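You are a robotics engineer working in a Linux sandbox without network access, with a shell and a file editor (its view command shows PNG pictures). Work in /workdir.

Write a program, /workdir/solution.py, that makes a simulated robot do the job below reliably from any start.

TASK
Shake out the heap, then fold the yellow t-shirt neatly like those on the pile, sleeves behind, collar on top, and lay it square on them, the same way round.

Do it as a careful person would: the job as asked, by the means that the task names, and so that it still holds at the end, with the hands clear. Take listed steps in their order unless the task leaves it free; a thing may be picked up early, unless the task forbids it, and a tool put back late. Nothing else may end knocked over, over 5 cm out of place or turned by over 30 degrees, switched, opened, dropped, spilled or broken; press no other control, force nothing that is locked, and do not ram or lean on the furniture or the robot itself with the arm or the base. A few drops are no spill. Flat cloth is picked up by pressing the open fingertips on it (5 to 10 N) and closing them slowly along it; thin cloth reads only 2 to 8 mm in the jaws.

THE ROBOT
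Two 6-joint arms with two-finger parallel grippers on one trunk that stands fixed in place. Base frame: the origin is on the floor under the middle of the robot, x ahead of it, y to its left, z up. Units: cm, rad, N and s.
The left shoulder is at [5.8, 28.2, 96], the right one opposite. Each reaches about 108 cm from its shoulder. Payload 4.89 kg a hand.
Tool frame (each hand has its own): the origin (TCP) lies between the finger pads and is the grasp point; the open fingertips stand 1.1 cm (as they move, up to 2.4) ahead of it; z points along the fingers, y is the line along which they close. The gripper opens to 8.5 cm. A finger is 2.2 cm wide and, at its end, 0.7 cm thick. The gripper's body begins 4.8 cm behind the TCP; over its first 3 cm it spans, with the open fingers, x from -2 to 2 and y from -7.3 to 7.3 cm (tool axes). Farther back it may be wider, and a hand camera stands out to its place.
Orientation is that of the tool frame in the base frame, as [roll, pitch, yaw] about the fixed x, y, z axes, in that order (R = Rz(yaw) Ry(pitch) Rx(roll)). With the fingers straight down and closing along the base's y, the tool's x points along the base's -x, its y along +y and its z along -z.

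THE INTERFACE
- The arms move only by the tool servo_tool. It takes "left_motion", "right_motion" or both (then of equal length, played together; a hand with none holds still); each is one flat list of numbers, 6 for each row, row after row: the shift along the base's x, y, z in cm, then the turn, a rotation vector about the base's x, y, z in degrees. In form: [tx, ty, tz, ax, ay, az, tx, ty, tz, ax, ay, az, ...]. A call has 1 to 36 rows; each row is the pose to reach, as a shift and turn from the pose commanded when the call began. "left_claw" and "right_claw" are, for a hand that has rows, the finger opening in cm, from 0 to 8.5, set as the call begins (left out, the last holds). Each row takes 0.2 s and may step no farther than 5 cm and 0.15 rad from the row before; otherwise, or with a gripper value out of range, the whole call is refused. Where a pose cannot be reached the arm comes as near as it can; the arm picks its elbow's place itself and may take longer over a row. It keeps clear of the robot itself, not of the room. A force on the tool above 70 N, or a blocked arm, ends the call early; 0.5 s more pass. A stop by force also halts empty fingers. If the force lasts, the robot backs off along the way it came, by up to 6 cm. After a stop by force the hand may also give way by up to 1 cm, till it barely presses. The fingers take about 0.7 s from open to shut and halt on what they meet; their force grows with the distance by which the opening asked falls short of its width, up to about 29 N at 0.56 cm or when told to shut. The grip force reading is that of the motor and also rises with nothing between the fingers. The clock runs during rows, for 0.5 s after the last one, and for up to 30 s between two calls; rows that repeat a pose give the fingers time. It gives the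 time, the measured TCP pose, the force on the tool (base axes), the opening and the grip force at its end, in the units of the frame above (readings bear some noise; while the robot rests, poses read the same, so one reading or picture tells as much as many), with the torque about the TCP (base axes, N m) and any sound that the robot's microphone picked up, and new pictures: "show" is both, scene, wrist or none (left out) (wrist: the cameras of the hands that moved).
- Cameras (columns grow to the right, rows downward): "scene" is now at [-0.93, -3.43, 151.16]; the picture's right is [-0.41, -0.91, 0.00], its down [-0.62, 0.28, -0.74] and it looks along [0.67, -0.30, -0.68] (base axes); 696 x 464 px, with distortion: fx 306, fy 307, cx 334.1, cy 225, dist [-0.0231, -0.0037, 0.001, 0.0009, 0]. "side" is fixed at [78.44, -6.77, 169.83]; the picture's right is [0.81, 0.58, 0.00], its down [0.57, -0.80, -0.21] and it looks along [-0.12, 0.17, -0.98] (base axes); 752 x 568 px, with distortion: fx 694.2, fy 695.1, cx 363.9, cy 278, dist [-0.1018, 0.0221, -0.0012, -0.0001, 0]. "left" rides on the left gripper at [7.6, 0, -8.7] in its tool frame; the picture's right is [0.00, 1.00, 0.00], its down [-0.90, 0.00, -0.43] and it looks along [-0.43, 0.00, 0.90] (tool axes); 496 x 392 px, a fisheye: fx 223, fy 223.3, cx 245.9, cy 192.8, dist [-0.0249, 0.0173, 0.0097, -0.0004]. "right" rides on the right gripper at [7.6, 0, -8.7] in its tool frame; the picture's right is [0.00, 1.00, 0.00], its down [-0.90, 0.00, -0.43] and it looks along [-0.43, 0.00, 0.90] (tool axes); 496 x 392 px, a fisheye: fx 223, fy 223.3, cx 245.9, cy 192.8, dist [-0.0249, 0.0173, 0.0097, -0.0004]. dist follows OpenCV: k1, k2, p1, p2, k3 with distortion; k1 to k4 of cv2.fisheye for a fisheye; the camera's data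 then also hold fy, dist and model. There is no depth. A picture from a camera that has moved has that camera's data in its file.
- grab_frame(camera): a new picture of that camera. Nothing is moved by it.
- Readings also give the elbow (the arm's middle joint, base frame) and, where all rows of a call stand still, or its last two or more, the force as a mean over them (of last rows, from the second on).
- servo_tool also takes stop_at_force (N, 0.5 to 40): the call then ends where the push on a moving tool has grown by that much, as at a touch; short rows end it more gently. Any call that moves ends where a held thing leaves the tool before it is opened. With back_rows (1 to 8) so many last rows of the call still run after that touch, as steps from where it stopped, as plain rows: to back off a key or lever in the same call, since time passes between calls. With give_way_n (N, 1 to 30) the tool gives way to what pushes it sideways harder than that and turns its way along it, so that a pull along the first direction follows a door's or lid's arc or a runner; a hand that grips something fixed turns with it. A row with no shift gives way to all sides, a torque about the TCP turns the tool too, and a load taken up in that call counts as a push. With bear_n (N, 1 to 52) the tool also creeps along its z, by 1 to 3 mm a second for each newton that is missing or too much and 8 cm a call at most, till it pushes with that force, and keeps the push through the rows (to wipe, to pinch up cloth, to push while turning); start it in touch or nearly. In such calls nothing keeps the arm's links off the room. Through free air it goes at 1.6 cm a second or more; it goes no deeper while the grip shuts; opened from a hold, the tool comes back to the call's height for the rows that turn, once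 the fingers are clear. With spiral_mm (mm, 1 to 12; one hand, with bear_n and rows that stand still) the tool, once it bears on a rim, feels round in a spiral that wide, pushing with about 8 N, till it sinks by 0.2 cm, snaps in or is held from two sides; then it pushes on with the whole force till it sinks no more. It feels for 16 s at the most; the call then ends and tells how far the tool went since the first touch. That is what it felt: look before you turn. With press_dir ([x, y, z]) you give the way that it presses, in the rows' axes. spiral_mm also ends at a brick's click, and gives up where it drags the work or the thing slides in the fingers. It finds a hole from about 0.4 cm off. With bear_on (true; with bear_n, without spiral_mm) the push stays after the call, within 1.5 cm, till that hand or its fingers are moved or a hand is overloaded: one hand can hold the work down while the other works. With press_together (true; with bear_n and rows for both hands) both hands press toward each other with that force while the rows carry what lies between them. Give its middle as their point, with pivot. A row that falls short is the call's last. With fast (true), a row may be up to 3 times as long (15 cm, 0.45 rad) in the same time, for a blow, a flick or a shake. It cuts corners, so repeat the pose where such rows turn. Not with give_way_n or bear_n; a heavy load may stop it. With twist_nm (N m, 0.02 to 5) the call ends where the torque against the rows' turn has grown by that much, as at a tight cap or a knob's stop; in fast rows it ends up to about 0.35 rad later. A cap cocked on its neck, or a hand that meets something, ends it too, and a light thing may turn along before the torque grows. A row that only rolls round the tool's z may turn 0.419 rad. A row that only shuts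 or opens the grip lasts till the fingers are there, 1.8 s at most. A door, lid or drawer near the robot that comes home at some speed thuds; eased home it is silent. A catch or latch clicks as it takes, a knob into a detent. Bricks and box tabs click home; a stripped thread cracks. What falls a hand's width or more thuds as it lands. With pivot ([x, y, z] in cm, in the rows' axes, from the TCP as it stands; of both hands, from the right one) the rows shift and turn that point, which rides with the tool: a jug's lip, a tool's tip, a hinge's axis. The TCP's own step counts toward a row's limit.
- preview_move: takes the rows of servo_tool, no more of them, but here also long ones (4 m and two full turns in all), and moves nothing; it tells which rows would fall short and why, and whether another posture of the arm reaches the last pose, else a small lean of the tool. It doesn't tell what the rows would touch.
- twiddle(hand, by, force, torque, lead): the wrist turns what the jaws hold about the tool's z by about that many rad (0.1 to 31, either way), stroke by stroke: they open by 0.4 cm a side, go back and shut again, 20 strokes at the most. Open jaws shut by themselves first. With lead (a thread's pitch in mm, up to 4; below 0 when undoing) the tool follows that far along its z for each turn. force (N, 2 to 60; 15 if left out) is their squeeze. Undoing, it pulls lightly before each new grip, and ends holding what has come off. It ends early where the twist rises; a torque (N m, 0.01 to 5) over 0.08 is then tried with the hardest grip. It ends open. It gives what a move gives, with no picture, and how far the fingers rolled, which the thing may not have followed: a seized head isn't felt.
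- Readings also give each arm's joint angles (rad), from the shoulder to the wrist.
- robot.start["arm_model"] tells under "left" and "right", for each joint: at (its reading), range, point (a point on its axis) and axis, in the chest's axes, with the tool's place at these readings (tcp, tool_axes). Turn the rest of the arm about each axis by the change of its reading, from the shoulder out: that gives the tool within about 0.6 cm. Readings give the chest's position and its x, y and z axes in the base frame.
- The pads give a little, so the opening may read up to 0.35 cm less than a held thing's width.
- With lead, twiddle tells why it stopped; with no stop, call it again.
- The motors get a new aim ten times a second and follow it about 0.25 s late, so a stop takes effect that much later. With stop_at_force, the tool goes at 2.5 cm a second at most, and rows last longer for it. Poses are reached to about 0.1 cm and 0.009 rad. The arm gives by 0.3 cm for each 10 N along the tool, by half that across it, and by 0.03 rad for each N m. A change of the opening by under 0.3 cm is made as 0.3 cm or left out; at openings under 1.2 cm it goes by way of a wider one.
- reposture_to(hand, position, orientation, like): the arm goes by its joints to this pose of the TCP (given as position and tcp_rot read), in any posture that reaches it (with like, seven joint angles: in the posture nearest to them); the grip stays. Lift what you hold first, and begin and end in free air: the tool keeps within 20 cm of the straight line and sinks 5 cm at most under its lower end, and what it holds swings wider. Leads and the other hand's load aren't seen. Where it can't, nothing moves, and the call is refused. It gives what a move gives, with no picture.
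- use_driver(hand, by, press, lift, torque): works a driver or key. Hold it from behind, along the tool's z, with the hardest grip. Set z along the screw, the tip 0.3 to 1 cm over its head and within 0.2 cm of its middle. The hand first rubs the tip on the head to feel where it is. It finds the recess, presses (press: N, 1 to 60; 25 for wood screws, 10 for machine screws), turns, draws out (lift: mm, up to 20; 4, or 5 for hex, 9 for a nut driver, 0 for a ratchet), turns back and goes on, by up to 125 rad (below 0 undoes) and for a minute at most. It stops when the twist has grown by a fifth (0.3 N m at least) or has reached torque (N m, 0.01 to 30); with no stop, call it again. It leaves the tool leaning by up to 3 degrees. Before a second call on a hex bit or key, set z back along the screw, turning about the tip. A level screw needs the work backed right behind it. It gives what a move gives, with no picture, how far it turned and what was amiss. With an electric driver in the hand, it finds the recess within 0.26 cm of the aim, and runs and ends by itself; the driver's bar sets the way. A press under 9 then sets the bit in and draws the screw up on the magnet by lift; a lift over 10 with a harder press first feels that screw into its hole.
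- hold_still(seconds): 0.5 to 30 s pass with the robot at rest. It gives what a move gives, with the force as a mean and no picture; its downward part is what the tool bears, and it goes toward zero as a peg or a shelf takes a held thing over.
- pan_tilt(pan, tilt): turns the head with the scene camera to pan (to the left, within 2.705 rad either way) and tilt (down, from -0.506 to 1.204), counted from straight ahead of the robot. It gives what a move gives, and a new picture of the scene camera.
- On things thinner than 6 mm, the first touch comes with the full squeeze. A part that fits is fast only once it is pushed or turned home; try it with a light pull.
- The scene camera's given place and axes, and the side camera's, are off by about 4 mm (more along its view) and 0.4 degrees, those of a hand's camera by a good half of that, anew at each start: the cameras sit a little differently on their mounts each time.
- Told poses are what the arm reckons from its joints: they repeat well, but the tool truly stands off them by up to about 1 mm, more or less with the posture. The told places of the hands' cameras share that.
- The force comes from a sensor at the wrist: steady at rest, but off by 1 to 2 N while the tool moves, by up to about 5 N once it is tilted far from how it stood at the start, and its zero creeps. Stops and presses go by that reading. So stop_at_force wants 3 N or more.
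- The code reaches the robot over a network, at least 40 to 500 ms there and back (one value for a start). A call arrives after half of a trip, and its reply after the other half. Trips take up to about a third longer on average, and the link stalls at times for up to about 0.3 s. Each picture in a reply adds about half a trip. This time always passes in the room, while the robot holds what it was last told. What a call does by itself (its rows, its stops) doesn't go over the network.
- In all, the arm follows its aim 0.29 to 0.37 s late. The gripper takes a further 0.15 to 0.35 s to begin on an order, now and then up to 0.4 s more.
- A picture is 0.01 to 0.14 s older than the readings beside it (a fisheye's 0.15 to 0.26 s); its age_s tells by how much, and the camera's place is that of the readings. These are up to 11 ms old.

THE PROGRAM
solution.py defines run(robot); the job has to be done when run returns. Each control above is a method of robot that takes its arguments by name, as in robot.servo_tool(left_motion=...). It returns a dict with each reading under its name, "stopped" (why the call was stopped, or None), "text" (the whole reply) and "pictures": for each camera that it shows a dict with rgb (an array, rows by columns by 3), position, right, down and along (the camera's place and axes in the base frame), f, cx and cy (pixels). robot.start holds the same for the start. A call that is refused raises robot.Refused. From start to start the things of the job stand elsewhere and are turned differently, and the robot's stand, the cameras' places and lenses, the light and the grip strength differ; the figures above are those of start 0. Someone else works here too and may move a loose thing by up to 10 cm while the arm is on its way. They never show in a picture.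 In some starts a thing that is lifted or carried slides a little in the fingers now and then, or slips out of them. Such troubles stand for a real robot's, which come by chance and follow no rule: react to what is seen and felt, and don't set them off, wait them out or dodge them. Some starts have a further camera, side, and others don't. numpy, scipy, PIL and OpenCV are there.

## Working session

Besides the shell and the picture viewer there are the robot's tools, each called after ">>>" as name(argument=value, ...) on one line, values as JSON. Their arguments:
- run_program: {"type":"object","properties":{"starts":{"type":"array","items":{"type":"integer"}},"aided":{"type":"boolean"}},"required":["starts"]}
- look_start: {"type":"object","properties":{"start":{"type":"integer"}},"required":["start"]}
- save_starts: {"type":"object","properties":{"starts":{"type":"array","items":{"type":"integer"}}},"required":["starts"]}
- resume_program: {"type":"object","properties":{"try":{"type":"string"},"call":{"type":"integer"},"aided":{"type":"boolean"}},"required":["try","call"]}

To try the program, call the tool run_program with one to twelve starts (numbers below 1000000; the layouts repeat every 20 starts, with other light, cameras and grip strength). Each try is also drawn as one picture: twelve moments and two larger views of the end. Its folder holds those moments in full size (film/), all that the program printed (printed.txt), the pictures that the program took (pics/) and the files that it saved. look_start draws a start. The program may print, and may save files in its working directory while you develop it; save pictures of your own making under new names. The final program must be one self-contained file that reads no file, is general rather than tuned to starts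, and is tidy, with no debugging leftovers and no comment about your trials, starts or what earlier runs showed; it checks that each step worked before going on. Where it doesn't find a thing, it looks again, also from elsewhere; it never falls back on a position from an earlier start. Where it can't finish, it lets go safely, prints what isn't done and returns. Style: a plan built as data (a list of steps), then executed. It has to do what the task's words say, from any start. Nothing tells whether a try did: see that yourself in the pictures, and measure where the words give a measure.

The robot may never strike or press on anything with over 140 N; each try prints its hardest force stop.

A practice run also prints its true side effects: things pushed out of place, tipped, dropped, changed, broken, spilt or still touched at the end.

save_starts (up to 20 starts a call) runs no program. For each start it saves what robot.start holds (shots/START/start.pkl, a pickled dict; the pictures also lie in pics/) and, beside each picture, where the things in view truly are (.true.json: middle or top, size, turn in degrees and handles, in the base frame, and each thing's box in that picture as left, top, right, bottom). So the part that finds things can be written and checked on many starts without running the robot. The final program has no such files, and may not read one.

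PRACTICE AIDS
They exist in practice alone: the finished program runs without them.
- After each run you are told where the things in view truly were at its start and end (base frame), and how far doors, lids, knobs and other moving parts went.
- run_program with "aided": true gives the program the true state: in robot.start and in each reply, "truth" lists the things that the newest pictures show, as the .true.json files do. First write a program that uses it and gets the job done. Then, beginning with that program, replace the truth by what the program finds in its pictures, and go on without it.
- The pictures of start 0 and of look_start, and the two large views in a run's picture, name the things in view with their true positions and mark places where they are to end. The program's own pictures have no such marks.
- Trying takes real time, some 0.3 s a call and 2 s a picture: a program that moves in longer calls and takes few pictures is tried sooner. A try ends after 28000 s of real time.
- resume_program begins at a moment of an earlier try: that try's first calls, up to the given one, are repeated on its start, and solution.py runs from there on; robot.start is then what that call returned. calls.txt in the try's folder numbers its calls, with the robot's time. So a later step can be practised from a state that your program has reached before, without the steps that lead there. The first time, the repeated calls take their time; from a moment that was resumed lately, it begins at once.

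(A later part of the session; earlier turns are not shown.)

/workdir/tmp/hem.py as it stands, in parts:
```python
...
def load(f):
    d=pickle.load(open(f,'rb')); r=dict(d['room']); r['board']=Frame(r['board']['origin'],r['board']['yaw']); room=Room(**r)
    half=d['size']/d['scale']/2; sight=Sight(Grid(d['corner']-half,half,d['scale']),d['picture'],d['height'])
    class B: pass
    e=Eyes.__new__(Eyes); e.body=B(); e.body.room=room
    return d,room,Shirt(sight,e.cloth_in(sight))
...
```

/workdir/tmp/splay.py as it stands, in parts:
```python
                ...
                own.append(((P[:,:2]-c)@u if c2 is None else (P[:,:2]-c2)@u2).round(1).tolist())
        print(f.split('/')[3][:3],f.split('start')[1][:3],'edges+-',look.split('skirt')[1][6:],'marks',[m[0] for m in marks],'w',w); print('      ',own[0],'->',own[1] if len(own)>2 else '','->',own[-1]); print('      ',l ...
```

>>> run_program(starts=[801,804,807,819,805,808,811,814,800,803,806,809], aided=true)

```text
start 801: the program ran to its end; ended at 255 s after 78 calls; force stops 0; side effects: none; picture: runs/017_start801/film.png
truly, at the start (base frame, cm): yellow t-shirt middle [77.6, -9.1, 77.5], its own corners (two of the hem, then the upper outer ends) [[77.1, -1.1, 74.2], [79.9, -8.5, 74.2], [68.0, -12.1, 74.1], [84.0, -2.2, 74.3]], the middle of its top edge [73.7, -19.0, 74.2], 18% lying open; folded yellow t-shirt middle [48.2, 10.4, 77.9], turned -86.0 degrees; folded yellow t-shirt middle [49.4, 11.2, 75.8], turned -89.0 degrees; shirt board middle [48.8, 10.8, 74.4], turned -87.0 degrees
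truly, at the end (base frame, cm): yellow t-shirt middle [47.3, 11.4, 80.6], its own corners (two of the hem, then the upper outer ends) [[58.3, 21.2, 80.5], [57.5, 10.2, 80.9], [52.0, 10.7, 81.1], [53.3, 10.0, 81.9]], the middle of its top edge [59.1, 10.8, 79.3], 25% lying open; folded yellow t-shirt middle [48.2, 10.4, 77.9], turned -86.0 degrees; folded yellow t-shirt middle [49.4, 11.2, 75.8], turned -89.0 degrees; shirt board middle [48.8, 10.8, 74.4], turned -87.0 degrees
RESULT True

start 804: the program ran to its end; ended at 262 s after 77 calls; force stops 0; side effects: none; picture: runs/017_start804/film.png
truly, at the start (base frame, cm): yellow t-shirt middle [75.7, -11.2, 77.5], its own corners (two of the hem, then the upper outer ends) [[73.0, -3.7, 74.2], [77.7, -10.0, 74.2], [67.2, -16.7, 74.1], [79.9, -2.9, 74.3]], the middle of its top edge [74.6, -21.8, 74.2], 18% lying open; folded yellow t-shirt middle [41.1, -0.6, 77.9], turned -91.0 degrees; folded yellow t-shirt middle [42.0, -0.4, 75.8], turned -94.0 degrees; shirt board middle [41.7, -0.4, 74.4], turned -92.0 degrees
truly, at the end (base frame, cm): yellow t-shirt middle [39.8, 1.0, 80.6], its own corners (two of the hem, then the upper outer ends) [[52.8, 6.4, 79.6], [50.0, 0.7, 80.2], [41.7, 2.2, 80.5], [44.0, 7.0, 80.0]], the middle of its top edge [51.7, -0.5, 80.9], 24% lying open; folded yellow t-shirt middle [41.1, -0.6, 77.9], turned -91.0 degrees; folded yellow t-shirt middle [42.0, -0.4, 75.8], turned -94.0 degrees; shirt board middle [41.7, -0.4, 74.4], turned -92.0 degrees
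RESULT True

start 807: the program ran to its end; ended at 282 s after 88 calls; force stops 0; side effects: none; picture: runs/017_start807/film.png
truly, at the start (base frame, cm): yellow t-shirt middle [80.1, -4.8, 77.5], its own corners (two of the hem, then the upper outer ends) [[81.2, 3.2, 74.2], [82.5, -4.6, 74.2], [70.1, -5.8, 74.1], [87.8, 0.7, 74.3]], the middle of its top edge [74.3, -13.7, 74.2], 18% lying open; folded yellow t-shirt middle [45.7, -0.7, 77.9], turned -87.0 degrees; folded yellow t-shirt middle [46.7, -0.1, 75.8], turned -90.0 degrees; shirt board middle [46.3, -0.4, 74.4], turned -88.0 degrees
truly, at the end (base frame, cm): yellow t-shirt middle [72.6, 15.0, 74.7], its own corners (two of the hem, then the upper outer ends) [[67.8, 40.1, 74.2], [62.2, 37.8, 74.2], [82.1, 5.9, 74.1], [75.2, 3.5, 74.5]], the middle of its top edge [78.3, -6.0, 74.2], 49% lying open
spread the shirt: the cloth is not in the fingers
CAPPED

start 819: the program ran to its end; ended at 280 s after 83 calls; force stops 0; side effects: none; picture: runs/017_start819/film.png
truly, at the start (base frame, cm): yellow t-shirt middle [73.0, -7.3, 77.5], its own corners (two of the hem, then the upper outer ends) [[71.4, 0.5, 74.2], [75.3, -6.4, 74.2], [63.9, -11.6, 74.1], [78.4, 0.4, 74.3]], the middle of its top edge [70.5, -17.6, 74.2], 18% lying open; folded yellow t-shirt middle [41.2, 8.0, 77.9], turned -104.0 degrees; folded yellow t-shirt middle [42.2, 7.8, 75.8], turned -106.0 degrees; shirt board middle [41.8, 8.1, 74.4], turned -105.0 degrees
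truly, at the end (base frame, cm): yellow t-shirt middle [69.6, -2.6, 74.8], its own corners (two of the hem, then the upper outer ends) [[75.1, 22.4, 74.2], [70.3, 21.7, 74.2], [74.5, -14.1, 74.3], [68.2, -14.1, 74.5]], the middle of its top edge [66.5, -24.3, 74.2], 49% lying open; folded yellow t-shirt middle [41.2, 8.0, 77.9], turned -104.0 degrees; folded yellow t-shirt middle [42.2, 7.8, 75.8], turned -106.0 degrees
CAPPED

start 805: the program ran to its end; ended at 275 s after 77 calls; force stops 0; side effects: none; picture: runs/017_start805/film.png
truly, at the start (base frame, cm): yellow t-shirt middle [75.1, 7.2, 77.5], its own corners (two of the hem, then the upper outer ends) [[75.3, 15.2, 74.2], [77.5, 7.6, 74.2], [65.2, 5.2, 74.1], [82.1, 13.5, 74.3]], the middle of its top edge [70.2, -2.3, 74.2], 18% lying open; folded yellow t-shirt middle [42.8, 18.3, 77.9], turned -97.0 degrees; folded yellow t-shirt middle [43.7, 18.0, 75.8], turned -99.0 degrees; shirt board middle [43.4, 18.5, 74.4], turned -98.0 degrees
truly, at the end (base frame, cm): yellow t-shirt middle [41.5, 18.7, 80.3], its own corners (two of the hem, then the upper outer ends) [[53.7, 20.3, 79.8], [52.6, 15.7, 80.1], [41.8, 15.7, 80.2], [43.5, 21.2, 81.2]], the middle of its top edge [53.1, 16.2, 80.5], 26% lying open; folded yellow t-shirt middle [42.8, 18.3, 77.9], turned -97.0 degrees; folded yellow t-shirt middle [43.7, 18.0, 75.8], turned -99.0 degrees; shirt board middle [43.4, 18.5, 74.4], turned -98.0 degrees
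RESULT True

start 808: the program ran to its end; ended at 259 s after 79 calls; force stops 0; side effects: none; picture: runs/017_start808/film.png
truly, at the start (base frame, cm): yellow t-shirt middle [80.8, 13.4, 77.5], its own corners (two of the hem, then the upper outer ends) [[80.9, 21.4, 74.2], [83.2, 13.8, 74.2], [70.9, 11.3, 74.1], [87.7, 19.8, 74.3]], the middle of its top edge [76.0, 3.9, 74.2], 18% lying open; folded yellow t-shirt middle [44.1, 20.6, 77.9], turned -96.0 degrees; folded yellow t-shirt middle [45.0, 20.3, 75.8], turned -99.0 degrees; shirt board middle [44.6, 20.8, 74.4], turned -97.0 degrees
truly, at the end (base frame, cm): yellow t-shirt middle [43.0, 22.6, 80.7], its own corners (two of the hem, then the upper outer ends) [[56.1, 26.5, 80.6], [54.6, 24.5, 80.2], [45.0, 17.6, 81.0], [47.6, 27.5, 80.5]], the middle of its top edge [53.9, 20.2, 81.0], 23% lying open; folded yellow t-shirt middle [44.1, 20.6, 77.9], turned -96.0 degrees; folded yellow t-shirt middle [45.0, 20.3, 75.8], turned -99.0 degrees; shirt board middle [44.6, 20.8, 74.4], turned -97.0 degrees
RESULT True

start 811: the program ran to its end; ended at 239 s after 77 calls; force stops 0; side effects: none; picture: runs/017_start811/film.png
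truly, at the start (base frame, cm): yellow t-shirt middle [81.6, -7.6, 77.5], its own corners (two of the hem, then the upper outer ends) [[80.4, 0.3, 74.2], [83.9, -6.8, 74.2], [72.3, -11.5, 74.1], [87.4, -0.2, 74.3]], the middle of its top edge [78.6, -17.9, 74.2], 18% lying open; folded yellow t-shirt middle [46.3, 1.7, 77.9], turned -88.0 degrees; folded yellow t-shirt middle [47.2, 2.2, 75.8], turned -90.0 degrees; shirt board middle [46.8, 2.0, 74.4], turned -89.0 degrees
truly, at the end (base frame, cm): yellow t-shirt middle [45.0, 3.2, 80.7], its own corners (two of the hem, then the upper outer ends) [[57.9, 9.4, 79.8], [56.8, 4.5, 79.2], [47.6, 2.7, 80.7], [46.7, 2.2, 82.2]], the middle of its top edge [56.6, 1.7, 80.9], 25% lying open; folded yellow t-shirt middle [46.3, 1.7, 77.9], turned -88.0 degrees; folded yellow t-shirt middle [47.2, 2.2, 75.8], turned -90.0 degrees; shirt board middle [46.8, 2.0, 74.4], turned -89.0 degrees
RESULT True

start 814: the program ran to its end; ended at 314 s after 88 calls; force stops 0; side effects: none; picture: runs/017_start814/film.png
truly, at the start (base frame, cm): yellow t-shirt middle [77.4, 4.4, 77.5], its own corners (two of the hem, then the upper outer ends) [[75.4, 12.1, 74.2], [79.6, 5.4, 74.2], [68.6, -0.5, 74.1], [82.4, 12.4, 74.3]], the middle of its top edge [75.5, -6.1, 74.2], 18% lying open; folded yellow t-shirt middle [46.2, 19.7, 77.9], turned -92.0 degrees; folded yellow t-shirt middle [47.1, 19.8, 75.8], turned -95.0 degrees; shirt board middle [46.8, 19.9, 74.4], turned -93.0 degrees
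truly, at the end (base frame, cm): yellow t-shirt middle [81.7, 5.0, 74.5], its own corners (two of the hem, then the upper outer ends) [[88.3, 31.2, 74.2], [67.5, 29.1, 74.9], [62.1, -7.6, 74.2], [77.0, -6.4, 74.1]], the middle of its top edge [86.0, -16.8, 74.2], 70% lying open; folded yellow t-shirt middle [46.2, 19.7, 77.9], turned -92.0 degrees
CAPPED

start 800: the program ran to its end; ended at 277 s after 86 calls; force stops 0; side effects: none; picture: runs/017_start800/film.png
truly, at the start (base frame, cm): yellow t-shirt middle [81.3, -6.7, 77.5], its own corners (two of the hem, then the upper outer ends) [[81.1, 1.3, 74.2], [83.6, -6.2, 74.2], [71.6, -9.4, 74.1], [87.9, 0.0, 74.3]], the middle of its top edge [77.0, -16.5, 74.2], 18% lying open; folded yellow t-shirt middle [48.5, 13.1, 77.9], turned -88.0 degrees; folded yellow t-shirt middle [49.4, 13.7, 75.8], turned -90.0 degrees; shirt board middle [49.0, 13.4, 74.4], turned -89.0 degrees
truly, at the end (base frame, cm): yellow t-shirt middle [82.6, 1.0, 74.5], its own corners (two of the hem, then the upper outer ends) [[88.2, 27.0, 74.2], [68.4, 25.4, 75.2], [63.8, -9.4, 75.5], [78.2, -10.8, 74.2]], the middle of its top edge [86.9, -20.9, 74.2], 70% lying open; folded yellow t-shirt middle [48.5, 13.1, 77.9], turned -88.0 degrees
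CAPPED

start 803: the program ran to its end; ended at 300 s after 84 calls; force stops 0; side effects: none; picture: runs/017_start803/film.png
truly, at the start (base frame, cm): yellow t-shirt middle [78.8, -8.9, 77.5], its own corners (two of the hem, then the upper outer ends) [[79.7, -0.9, 74.2], [81.2, -8.7, 74.2], [68.8, -10.1, 74.1], [86.4, -3.2, 74.3]], the middle of its top edge [73.3, -17.9, 74.2], 18% lying open; folded yellow t-shirt middle [47.0, 11.9, 77.9], turned -76.0 degrees; folded yellow t-shirt middle [48.0, 13.2, 75.8], turned -78.0 degrees; shirt board middle [47.4, 12.3, 74.4], turned -77.0 degrees
truly, at the end (base frame, cm): yellow t-shirt middle [77.1, 9.2, 74.7], its own corners (two of the hem, then the upper outer ends) [[76.5, 34.9, 74.2], [71.2, 33.7, 74.1], [82.4, -0.4, 75.1], [79.9, -0.4, 75.1]], the middle of its top edge [79.4, -12.8, 74.2], 50% lying open; folded yellow t-shirt middle [47.0, 11.9, 77.9], turned -76.0 degrees; folded yellow t-shirt middle [48.0, 13.2, 75.8], turned -78.0 degrees; shirt board middle [47.4, 12.3, 74.4], turned -77.0 degrees
CAPPED

start 806: the program ran to its end; ended at 276 s after 83 calls; force stops 0; side effects: none; picture: runs/017_start806/film.png
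truly, at the start (base frame, cm): yellow t-shirt middle [82.2, -8.9, 77.5], its own corners (two of the hem, then the upper outer ends) [[82.2, -1.0, 74.2], [84.6, -8.5, 74.2], [72.4, -11.3, 74.1], [89.1, -2.5, 74.3]], the middle of its top edge [77.6, -18.5, 74.2], 18% lying open; folded yellow t-shirt middle [51.4, 5.1, 77.9], turned -94.0 degrees; folded yellow t-shirt middle [52.3, 5.0, 75.8], turned -96.0 degrees; shirt board middle [52.0, 5.3, 74.4], turned -95.0 degrees
truly, at the end (base frame, cm): yellow t-shirt middle [81.3, 7.2, 74.8], its own corners (two of the hem, then the upper outer ends) [[84.5, 32.8, 74.3], [79.1, 32.2, 74.1], [81.2, -4.0, 74.7], [86.8, -4.4, 74.1]], the middle of its top edge [80.5, -15.0, 74.3], 50% lying open; folded yellow t-shirt middle [51.4, 5.1, 77.9], turned -94.0 degrees; folded yellow t-shirt middle [52.3, 5.0, 75.8], turned -96.0 degrees; shirt board middle [52.0, 5.3, 74.4], turned -95.0 degrees
CAPPED

start 809: the program ran to its end; ended at 244 s after 77 calls; force stops 0; side effects: none; picture: runs/017_start809/film.png
truly, at the start (base frame, cm): yellow t-shirt middle [75.0, -4.1, 77.5], its own corners (two of the hem, then the upper outer ends) [[78.2, 3.2, 74.2], [77.3, -4.6, 74.2], [65.0, -2.2, 74.1], [83.8, -1.0, 74.3]], the middle of its top edge [66.8, -11.0, 74.2], 18% lying open; folded yellow t-shirt middle [45.1, 20.3, 77.9], turned -80.0 degrees; folded yellow t-shirt middle [46.3, 21.5, 75.8], turned -83.0 degrees; shirt board middle [45.6, 20.6, 74.4], turned -81.0 degrees
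truly, at the end (base frame, cm): yellow t-shirt middle [44.0, 20.2, 80.2], its own corners (two of the hem, then the upper outer ends) [[56.4, 24.8, 79.7], [58.1, 19.0, 80.1], [44.4, 18.5, 80.5], [45.4, 23.9, 81.3]], the middle of its top edge [54.8, 21.6, 79.8], 26% lying open; folded yellow t-shirt middle [45.1, 20.3, 77.9], turned -80.0 degrees; folded yellow t-shirt middle [46.3, 21.5, 75.8], turned -83.0 degrees; shirt board middle [45.6, 20.6, 74.4], turned -81.0 degrees
RESULT True
```

```bash
cd /workdir; for d in runs/017_*; do echo "$(basename $d) $(grep VAR $d/log.txt) $(grep -E '^(STEP|RECOVER|LIES)' $d/log.txt | awk '{printf "%s", ($1=="STEP")?$2:($1=="LIES"?" "$0:"!")}')"; done; sed -i "s/own\[0\],'->',own\[1\] if len(own)>2 else '','->',own\[-1\]/*own,sep=' '/" tmp/splay.py; python3 tmp/splay.py 017 | cut -c1-240; cat tmp/rows.py
```

```text
017_start800 VAR {'gap': 11.5, 'drag': True} ABBBCDD
017_start801 VAR {'gap': 8.6, 'drag': False} ABCDEF LIES True beyond [[1.7, 1.2], [-0.3, 0.5]] jut [[1.3, 1.2], [0.4, 1.1]]
017_start803 VAR {'gap': 11.5, 'drag': True} ABBBCDE
017_start804 VAR {'gap': 8.6, 'drag': False} ABCDEF LIES True beyond [[1.2, 1.3], [-0.2, -0.1]] jut [[1.3, 0.9], [0.5, 0.4]]
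017_start805 VAR {'gap': 8.6, 'drag': True} ABCDEF LIES True beyond [[1.8, 1.3], [0.0, 0.6]] jut [[1.3, 0.5], [0.4, 0.8]]
017_start806 VAR {'gap': 11.5, 'drag': True} ABBBCDE
017_start807 VAR {'gap': 8.6, 'drag': False} AB!BBCDE
017_start808 VAR {'gap': 8.6, 'drag': True} ABCDEF LIES False beyond [[1.8, 1.8], [-0.0, 0.4]] jut [[1.6, 3.2], [0.5, 1.1]]
017_start809 VAR {'gap': 11.5, 'drag': True} ABCDEF LIES True beyond [[1.0, 2.2], [-0.3, 1.3]] jut [[1.4, 1.5], [0.6, 1.8]]
017_start811 VAR {'gap': 8.6, 'drag': True} ABCDEF LIES True beyond [[1.8, 1.2], [-0.0, 0.3]] jut [[1.3, 0.6], [0.3, 0.5]]
017_start814 VAR {'gap': 8.6, 'drag': True} ABBBCDD
017_start819 VAR {'gap': 8.6, 'drag': False} ABBBCDE
017 801 edges+- [[9.0, 9.1], 0.6] [[9.5, 9.5], 0.5] marks [-4.3, 4.3] w [0.8, 0.63]
       [-2.9, 3.5, -6.0, 0.6, 0.2] [-0.2, -3.2, -0.7, 0.2, 7.0] [-9.4, -1.6, -1.4, 0.1, -0.9] [-10.3, 0.7, -0.1, 0.6, 0.1] [-10.3, 0.7, -0.1, 0.6, 0.1]
       LIES True beyond [[1.7, 1.2], [-0.3, 0.5]] jut [[1.3, 1.2], [0.4, 1.1]]
017 804 edges+- [[10.0, 8.5], 0.3] [[9.2, 9.0], 0.9] marks [-4.3, 4.3] w [0.7, 0.7]
       [-2.3, 3.3, -2.8, -10.0, -0.0] [-3.5, -3.0, -2.1, -2.8, 1.1] [-5.2, -0.7, -1.8, -7.7, -0.8] [-7.3, -1.5, -2.7, -7.6, -0.4] [-7.3, -1.5, -2.7, -7.6, -0.4]
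       LIES True beyond [[1.2, 1.3], [-0.2, -0.1]] jut [[1.3, 0.9], [0.5, 0.4]]
017 805 edges+- [9.3, 9.3], 0.3] [[8.7, 8.2], 0.2] marks [-4.3, 4.3] w [0.75, 0.75]
       [-1.2, 3.0, 2.8, -2.8, -0.3] [-10.3, -11.0, -0.7, 3.5, 8.9] [4.3, 3.0, 3.1, 4.7, 12.9] [-3.9, -3.2, 1.9, -3.2, -0.3] [-3.5, 1.3, 2.8, -2.9, 0.7] [-3.5, 1.3, 2.8, -2.9, 0.7]
       LIES True beyond [[1.8, 1.3], [0.0, 0.6]] jut [[1.3, 0.5], [0.4, 0.8]]
017 808 edges+- [[9.8, 9.2], 0.3] [[8.9, 9.1], 0.5] marks [-4.3, 4.3] w [0.68, 0.65]
       [-2.1, 4.1, -4.4, -9.1, -0.1] [-12.1, -11.1, 0.1, -2.8, 8.9] [0.3, 3.3, 5.1, 3.5, 12.3] [-11.6, -9.9, 0.8, -7.7, -0.8] [-7.4, -5.2, 2.8, -7.3, -0.9] [-7.4, -5.2, 2.8, -7.3, -0.9]
       LIES False beyond [[1.8, 1.8], [-0.0, 0.4]] jut [[1.6, 3.2], [0.5, 1.1]]
017 809 edges+- [[10.7, 9.3], 0.3] [[8.3, 8.5], 0.5] marks [-5.8, 5.8] w [0.68, 0.68]
       [-1.4, 2.9, 1.8, -3.6, -0.1] [-10.8, -12.4, -0.6, 3.3, 6.1] [0.2, -0.9, 1.7, 4.6, 10.9] [-2.6, 0.3, 1.6, -3.4, 1.0] [-2.7, 3.3, 1.6, -3.5, 0.2] [-2.7, 3.3, 1.6, -3.5, 0.2]
       LIES True beyond [[1.0, 2.2], [-0.3, 1.3]] jut [[1.4, 1.5], [0.6, 1.8]]
017 811 edges+- [[9.6, 8.4], 0.5] [[9.0, 8.5], 0.2] marks [-4.3, 4.3] w [0.68, 0.68]
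       [-2.1, 2.9, -4.9, -1.1, -0.6] [-11.3, -10.4, -2.4, 2.3, 9.1] [1.8, 2.4, 2.8, 4.5, 12.5] [-11.5, -9.3, -2.4, -1.4, 0.2] [-7.6, -2.7, -1.1, -0.6, 0.1] [-7.6, -2.7, -1.1, -0.6, 0.1]
       LIES True beyond [[1.8, 1.2], [-0.0, 0.3]] jut [[1.3, 0.6], [0.3, 0.5]]
# python3 tmp/rows.py out.png run_prefix start... : one row of look pictures per start
import sys,glob,cv2,numpy as np
out,pre=sys.argv[1:3]; W=int(sys.argv[3]); rows=[]
for k in sys.argv[4:]:
    fs=sorted(glob.glob(f'/workdir/runs/{pre}_start{k}/[0-9][0-9]_look.png')); ims=[]
    for f in fs:
        im=cv2.imread(f)
        if 'look' in f:
            t=im[:40,:150].copy(); im=im[52:-52,52:-52].copy(); im[:18,:150]=t[:18]; im[18:40,:24]=t[18:40,:24]
        ims.append(cv2.resize(im,(W,W),interpolation=cv2.INTER_AREA))
    rows.append(ims)
n=max(map(len,rows)); n=min(n,1800//W)
R=[]
for r in rows:
    for i in range(0,len(r),n): q=r[i:i+n]; R.append(np.hstack(q+[np.zeros((W,W,3),np.uint8)]*(n-len(q))))
cv2.imwrite(out,np.vstack(R))
```

```bash
cd /workdir; python3 tmp/rows.py tmp/o.png 017 200 800 803 806 807 814 819; python3 - <<'EOF'
import glob,cv2,numpy as np
ims=[]
for k in (801,804,805,808,811,809):
    fs=sorted(glob.glob(f'/workdir/runs/017_start{k}/*_pile.png'))
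    ims.append(np.vstack([cv2.resize(cv2.imread(f)[42:-42,42:-42],(300,300)) for f in fs[-2:]]))
cv2.imwrite('/workdir/tmp/p.png',np.hstack(ims))
EOF
```

```text
(no output)
```

View /workdir/tmp/o.png

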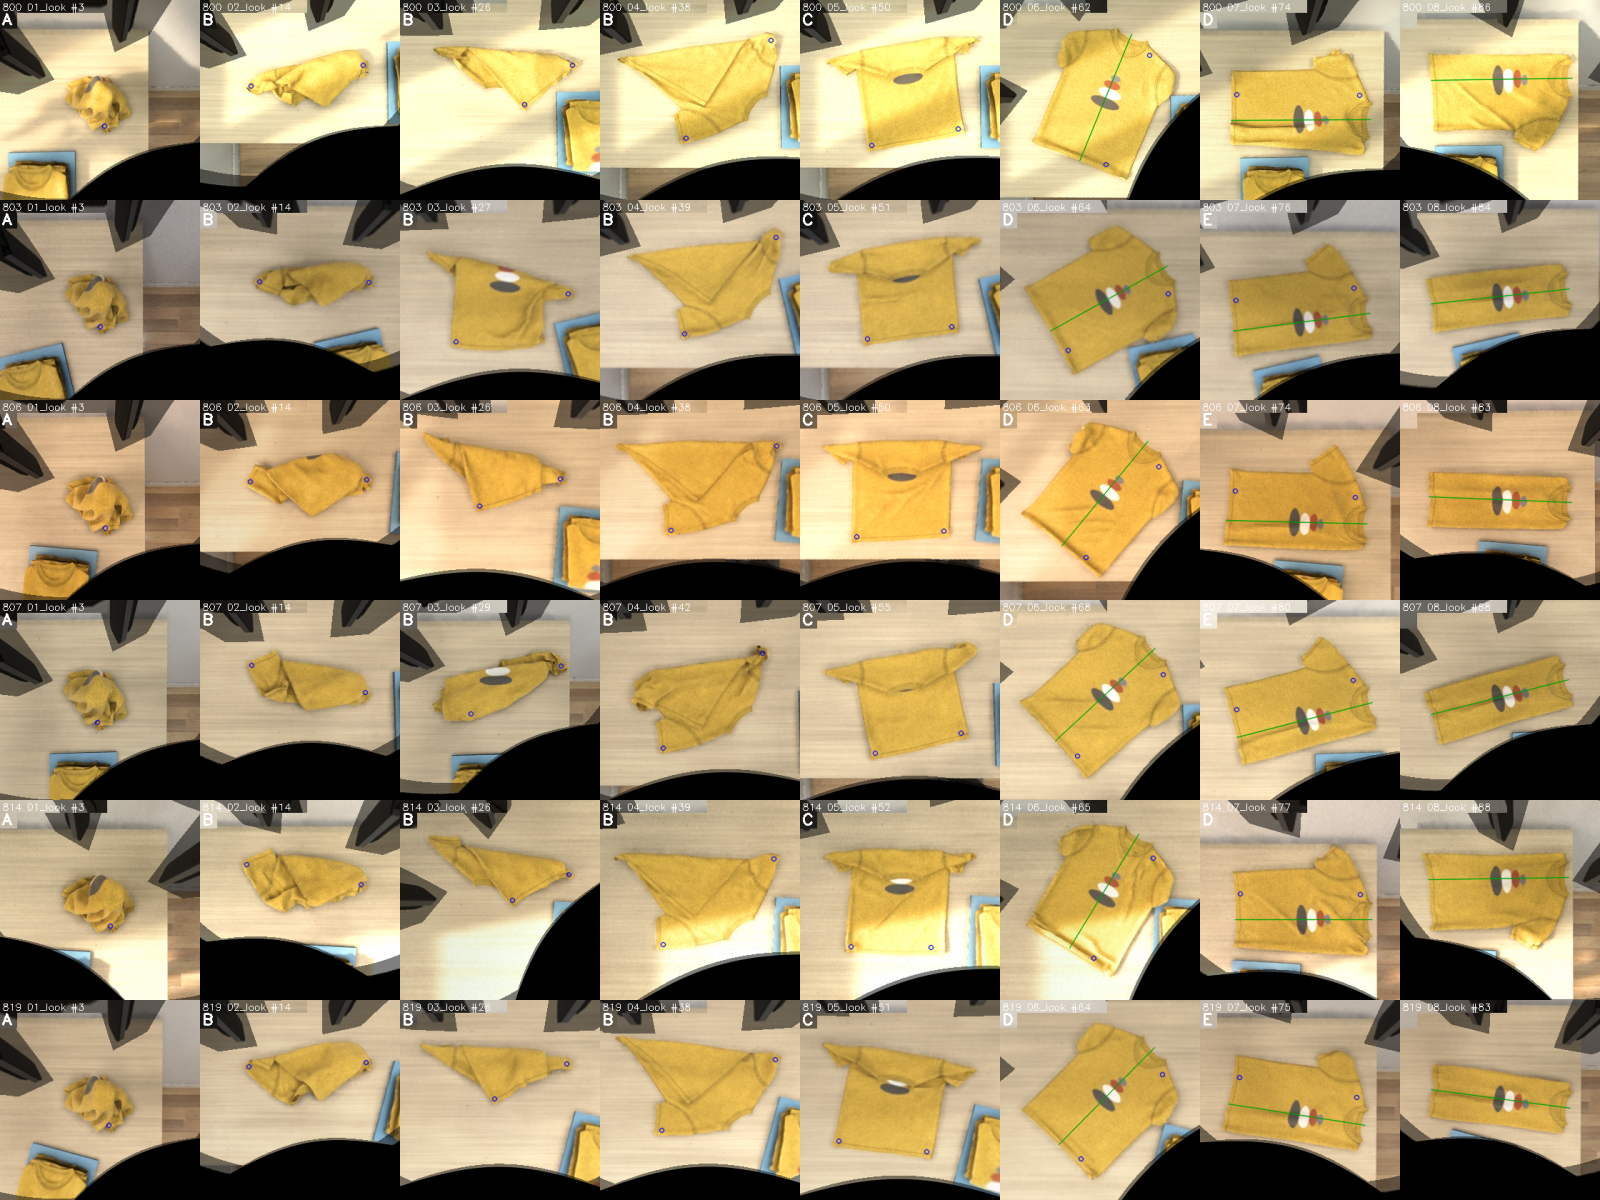

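View /workdir/tmp/p.png

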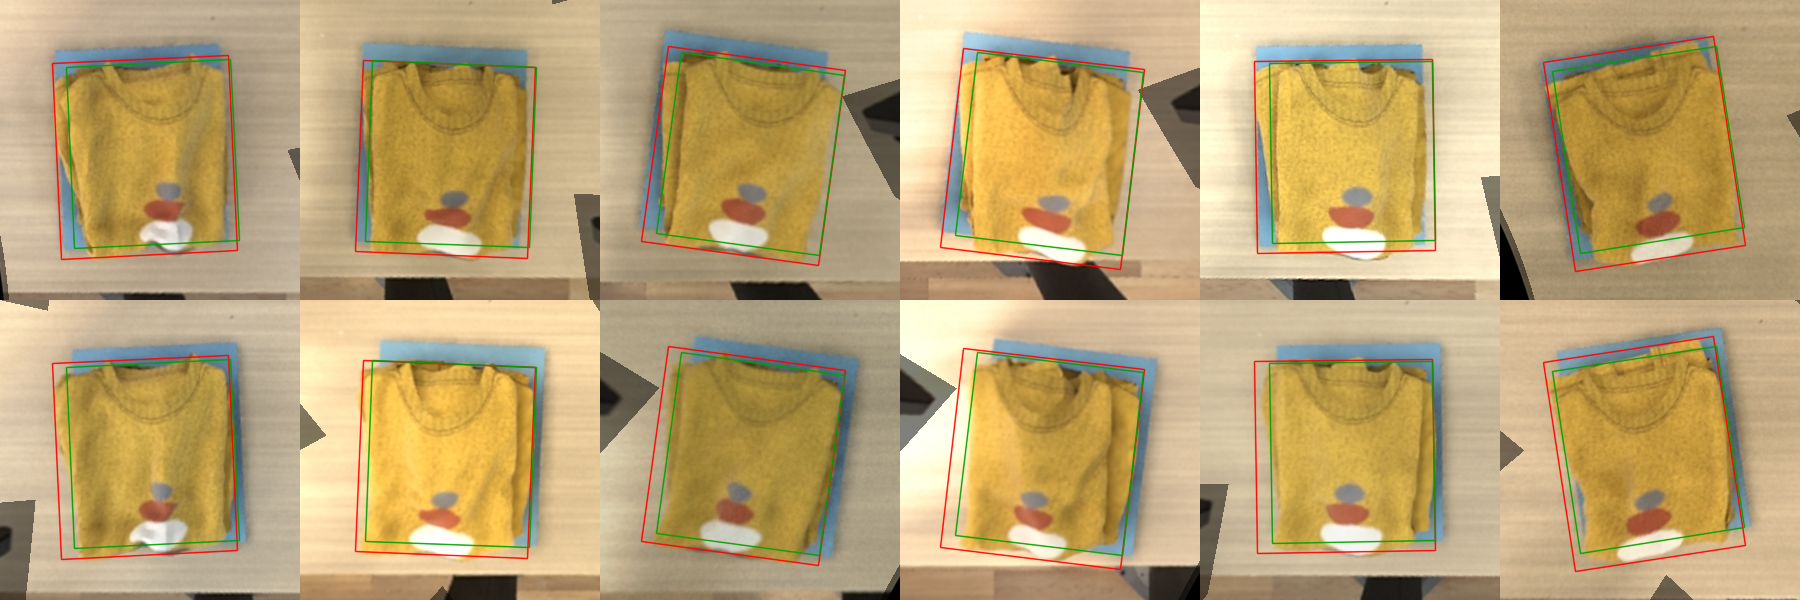

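```bash
cd /workdir; cat > tmp/fin.py <<'EOF'
# final truth relative to the pile's top shirt
import sys,glob,numpy as np,json,pickle
for f in sorted(sum([glob.glob(f'/workdir/runs/{p}_*/log.txt') for p in sys.argv[1:]],[])):
    L=open(f).read().split('\n'); k=int(f.split('start')[1].split('/')[0])
    T0=pickle.load(open(f'/workdir/shots/{k%20}/start.pkl','rb'))
    tj=json.load(open(glob.glob(f'/workdir/shots/{k%20}/**/*scene*.true.json',recursive=True)[0])); tj=tj if isinstance(tj,list) else tj.get('things',tj)
    P=max([t for t in tj if t['name'].startswith('folded')],key=lambda t:t.get('middle',t.get('centre'))[2])
    c=np.array(P.get('middle',P.get('centre'))[:2]); a=np.radians([v for kk,v in P.items() if 'turn' in kk or 'yaw' in kk][0]); R=np.array([[np.cos(a),np.sin(a)],[-np.sin(a),np.cos(a)]])
    for l in L:
        if l.startswith('TRUE'):
            T=eval(l[5:]); q=lambda p:((np.array(p)[...,:2]-c)@R.T).round(1)
            C=q(T['corners']); e=np.linalg.norm(np.diff(np.array(T['corners'])[:3,:2],axis=0),axis=1).round(1)
            print(f.split('/')[3],'size',sorted(e.tolist()),'corners',C.tolist(),'neck',q(T['neck']).tolist(),'hem',q(T['own_corners'])[:2].tolist(),'top',T['top_z'])
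EOF
python3 tmp/fin.py 016 017; cat shots/1/pics/*scene*.true.json | head -60
```

```text
016_start536 size [18.0, 23.5] corners [[-9.5, -10.9], [8.5, -12.3], [11.7, 11.0], [-10.9, 9.8]] neck [0.4, 9.8] hem [[-10.9, 9.8], [11.7, 11.0]] top 83.8
016_start558 size [20.0, 20.0] corners [[7.2, -11.5], [11.5, 8.1], [-8.2, 11.3], [-9.8, -10.1]] neck [1.9, 10.4] hem [[-2.9, 10.7], [8.7, 8.6]] top 83.2
016_start589 size [16.9, 21.2] corners [[-8.9, -11.8], [8.0, -11.9], [12.0, 8.9], [-10.8, 10.1]] neck [1.2, 10.2] hem [[-7.3, 11.7], [9.5, 10.1]] top 83.1
016_start620 size [17.5, 20.9] corners [[-9.3, -12.9], [8.3, -12.7], [12.5, 7.8], [-13.3, 9.0]] neck [-1.2, 10.9] hem [[-12.4, 9.5], [6.3, 8.6]] top 82.4
016_start644 size [22.2, 22.9] corners [[8.3, -11.1], [11.6, 10.9], [-11.3, 11.9], [-9.0, -10.7]] neck [1.3, 11.1] hem [[-10.4, 12.4], [8.9, 12.3]] top 82.7
016_start666 size [21.3, 22.2] corners [[9.0, -11.7], [11.1, 10.4], [-10.2, 10.7], [-8.8, -11.0]] neck [1.2, 10.2] hem [[-4.8, 11.6], [9.3, 11.3]] top 82.6
016_start687 size [16.8, 23.5] corners [[-9.4, -11.1], [7.4, -11.9], [9.8, 11.5], [-11.3, 11.0]] neck [1.2, 10.8] hem [[-6.4, 12.3], [8.6, 11.6]] top 82.5
016_start711 size [17.4, 21.0] corners [[-8.3, -11.2], [9.1, -10.8], [10.5, 10.1], [-10.2, 10.7]] neck [-1.0, 11.6] hem [[-5.1, 10.4], [6.2, 11.5]] top 83.2
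016_start735 size [22.3, 23.0] corners [[8.3, -11.0], [11.6, 11.1], [-11.4, 10.9], [-9.3, -10.9]] neck [-0.5, 11.3] hem [[-8.4, 12.2], [9.9, 12.1]] top 82.9
017_start801 size [17.4, 20.7] corners [[-9.0, -10.6], [8.5, -10.6], [9.5, 10.1], [-11.6, 9.8]] neck [0.4, 10.9] hem [[-10.1, 10.8], [0.8, 9.3]] top 83.9
017_start804 size [17.2, 21.2] corners [[-9.1, -11.8], [8.1, -11.2], [7.1, 10.0], [-11.5, 10.3]] neck [-0.4, 10.6] hem [[-7.3, 11.6], [-1.6, 8.9]] top 83.6
017_start805 size [20.9, 22.3] corners [[7.7, -11.8], [10.2, 8.9], [-12.1, 9.8], [-9.5, -11.4]] neck [0.8, 10.5] hem [[-3.3, 10.6], [1.4, 10.0]] top 83.0
017_start808 size [16.1, 19.8] corners [[-8.2, -12.0], [7.8, -9.9], [5.8, 9.8], [-12.0, 9.9]] neck [-0.6, 9.8] hem [[-7.1, 11.3], [-5.0, 10.0]] top 83.9
017_start809 size [16.9, 24.1] corners [[-8.9, -10.5], [8.0, -11.4], [8.6, 12.7], [-11.2, 10.7]] neck [0.4, 9.8] hem [[-2.5, 11.9], [3.5, 12.6]] top 83.0
017_start811 size [16.7, 20.5] corners [[-9.7, -10.7], [7.0, -11.6], [8.8, 8.9], [-11.8, 10.4]] neck [0.4, 10.3] hem [[-7.3, 11.9], [-2.4, 10.6]] top 83.4
{"time_s": 0.0, "things": [{"name": "yellow t-shirt", "centre": [77.6, -9.1, 77.5], "corners": [[66.6, -11.9, 75.1], [73.5, -20.8, 74.1], [86.9, -9.0, 74.7], [82.9, 2.6, 74.3]], "top_z": 87.1, "own_corners": [[77.1, -1.1, 74.2], [79.9, -8.5, 74.2], [68.0, -12.1, 74.1], [84.0, -2.2, 74.3]], "lies_open": 0.18, "neck": [73.7, -19.0, 74.2], "box": [294, 198, 367, 256]}, {"name": "folded yellow t-shirt", "centre": [48.2, 10.4, 77.9], "size": [21.5, 24.4, 2.1], "yaw": -86.0, "tilt": 0, "foot_top_z": [76.9, 78.9], "box": [230, 269, 309, 351]}, {"name": "folded yellow t-shirt", "centre": [49.4, 11.2, 75.8], "size": [21.5, 24.4, 2.1], "yaw": -89.0, "tilt": 0, "foot_top_z": [74.6, 77.0], "box": [230, 310, 305, 353]}, {"name":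 "shirt board", "centre": [48.8, 10.8, 74.4], "size": [24.0, 29.0, 0.8], "yaw": -87.0, "tilt": 0, "foot_top_z": [74.0, 74.8], "box": [220, 265, 321, 373]}]}
```

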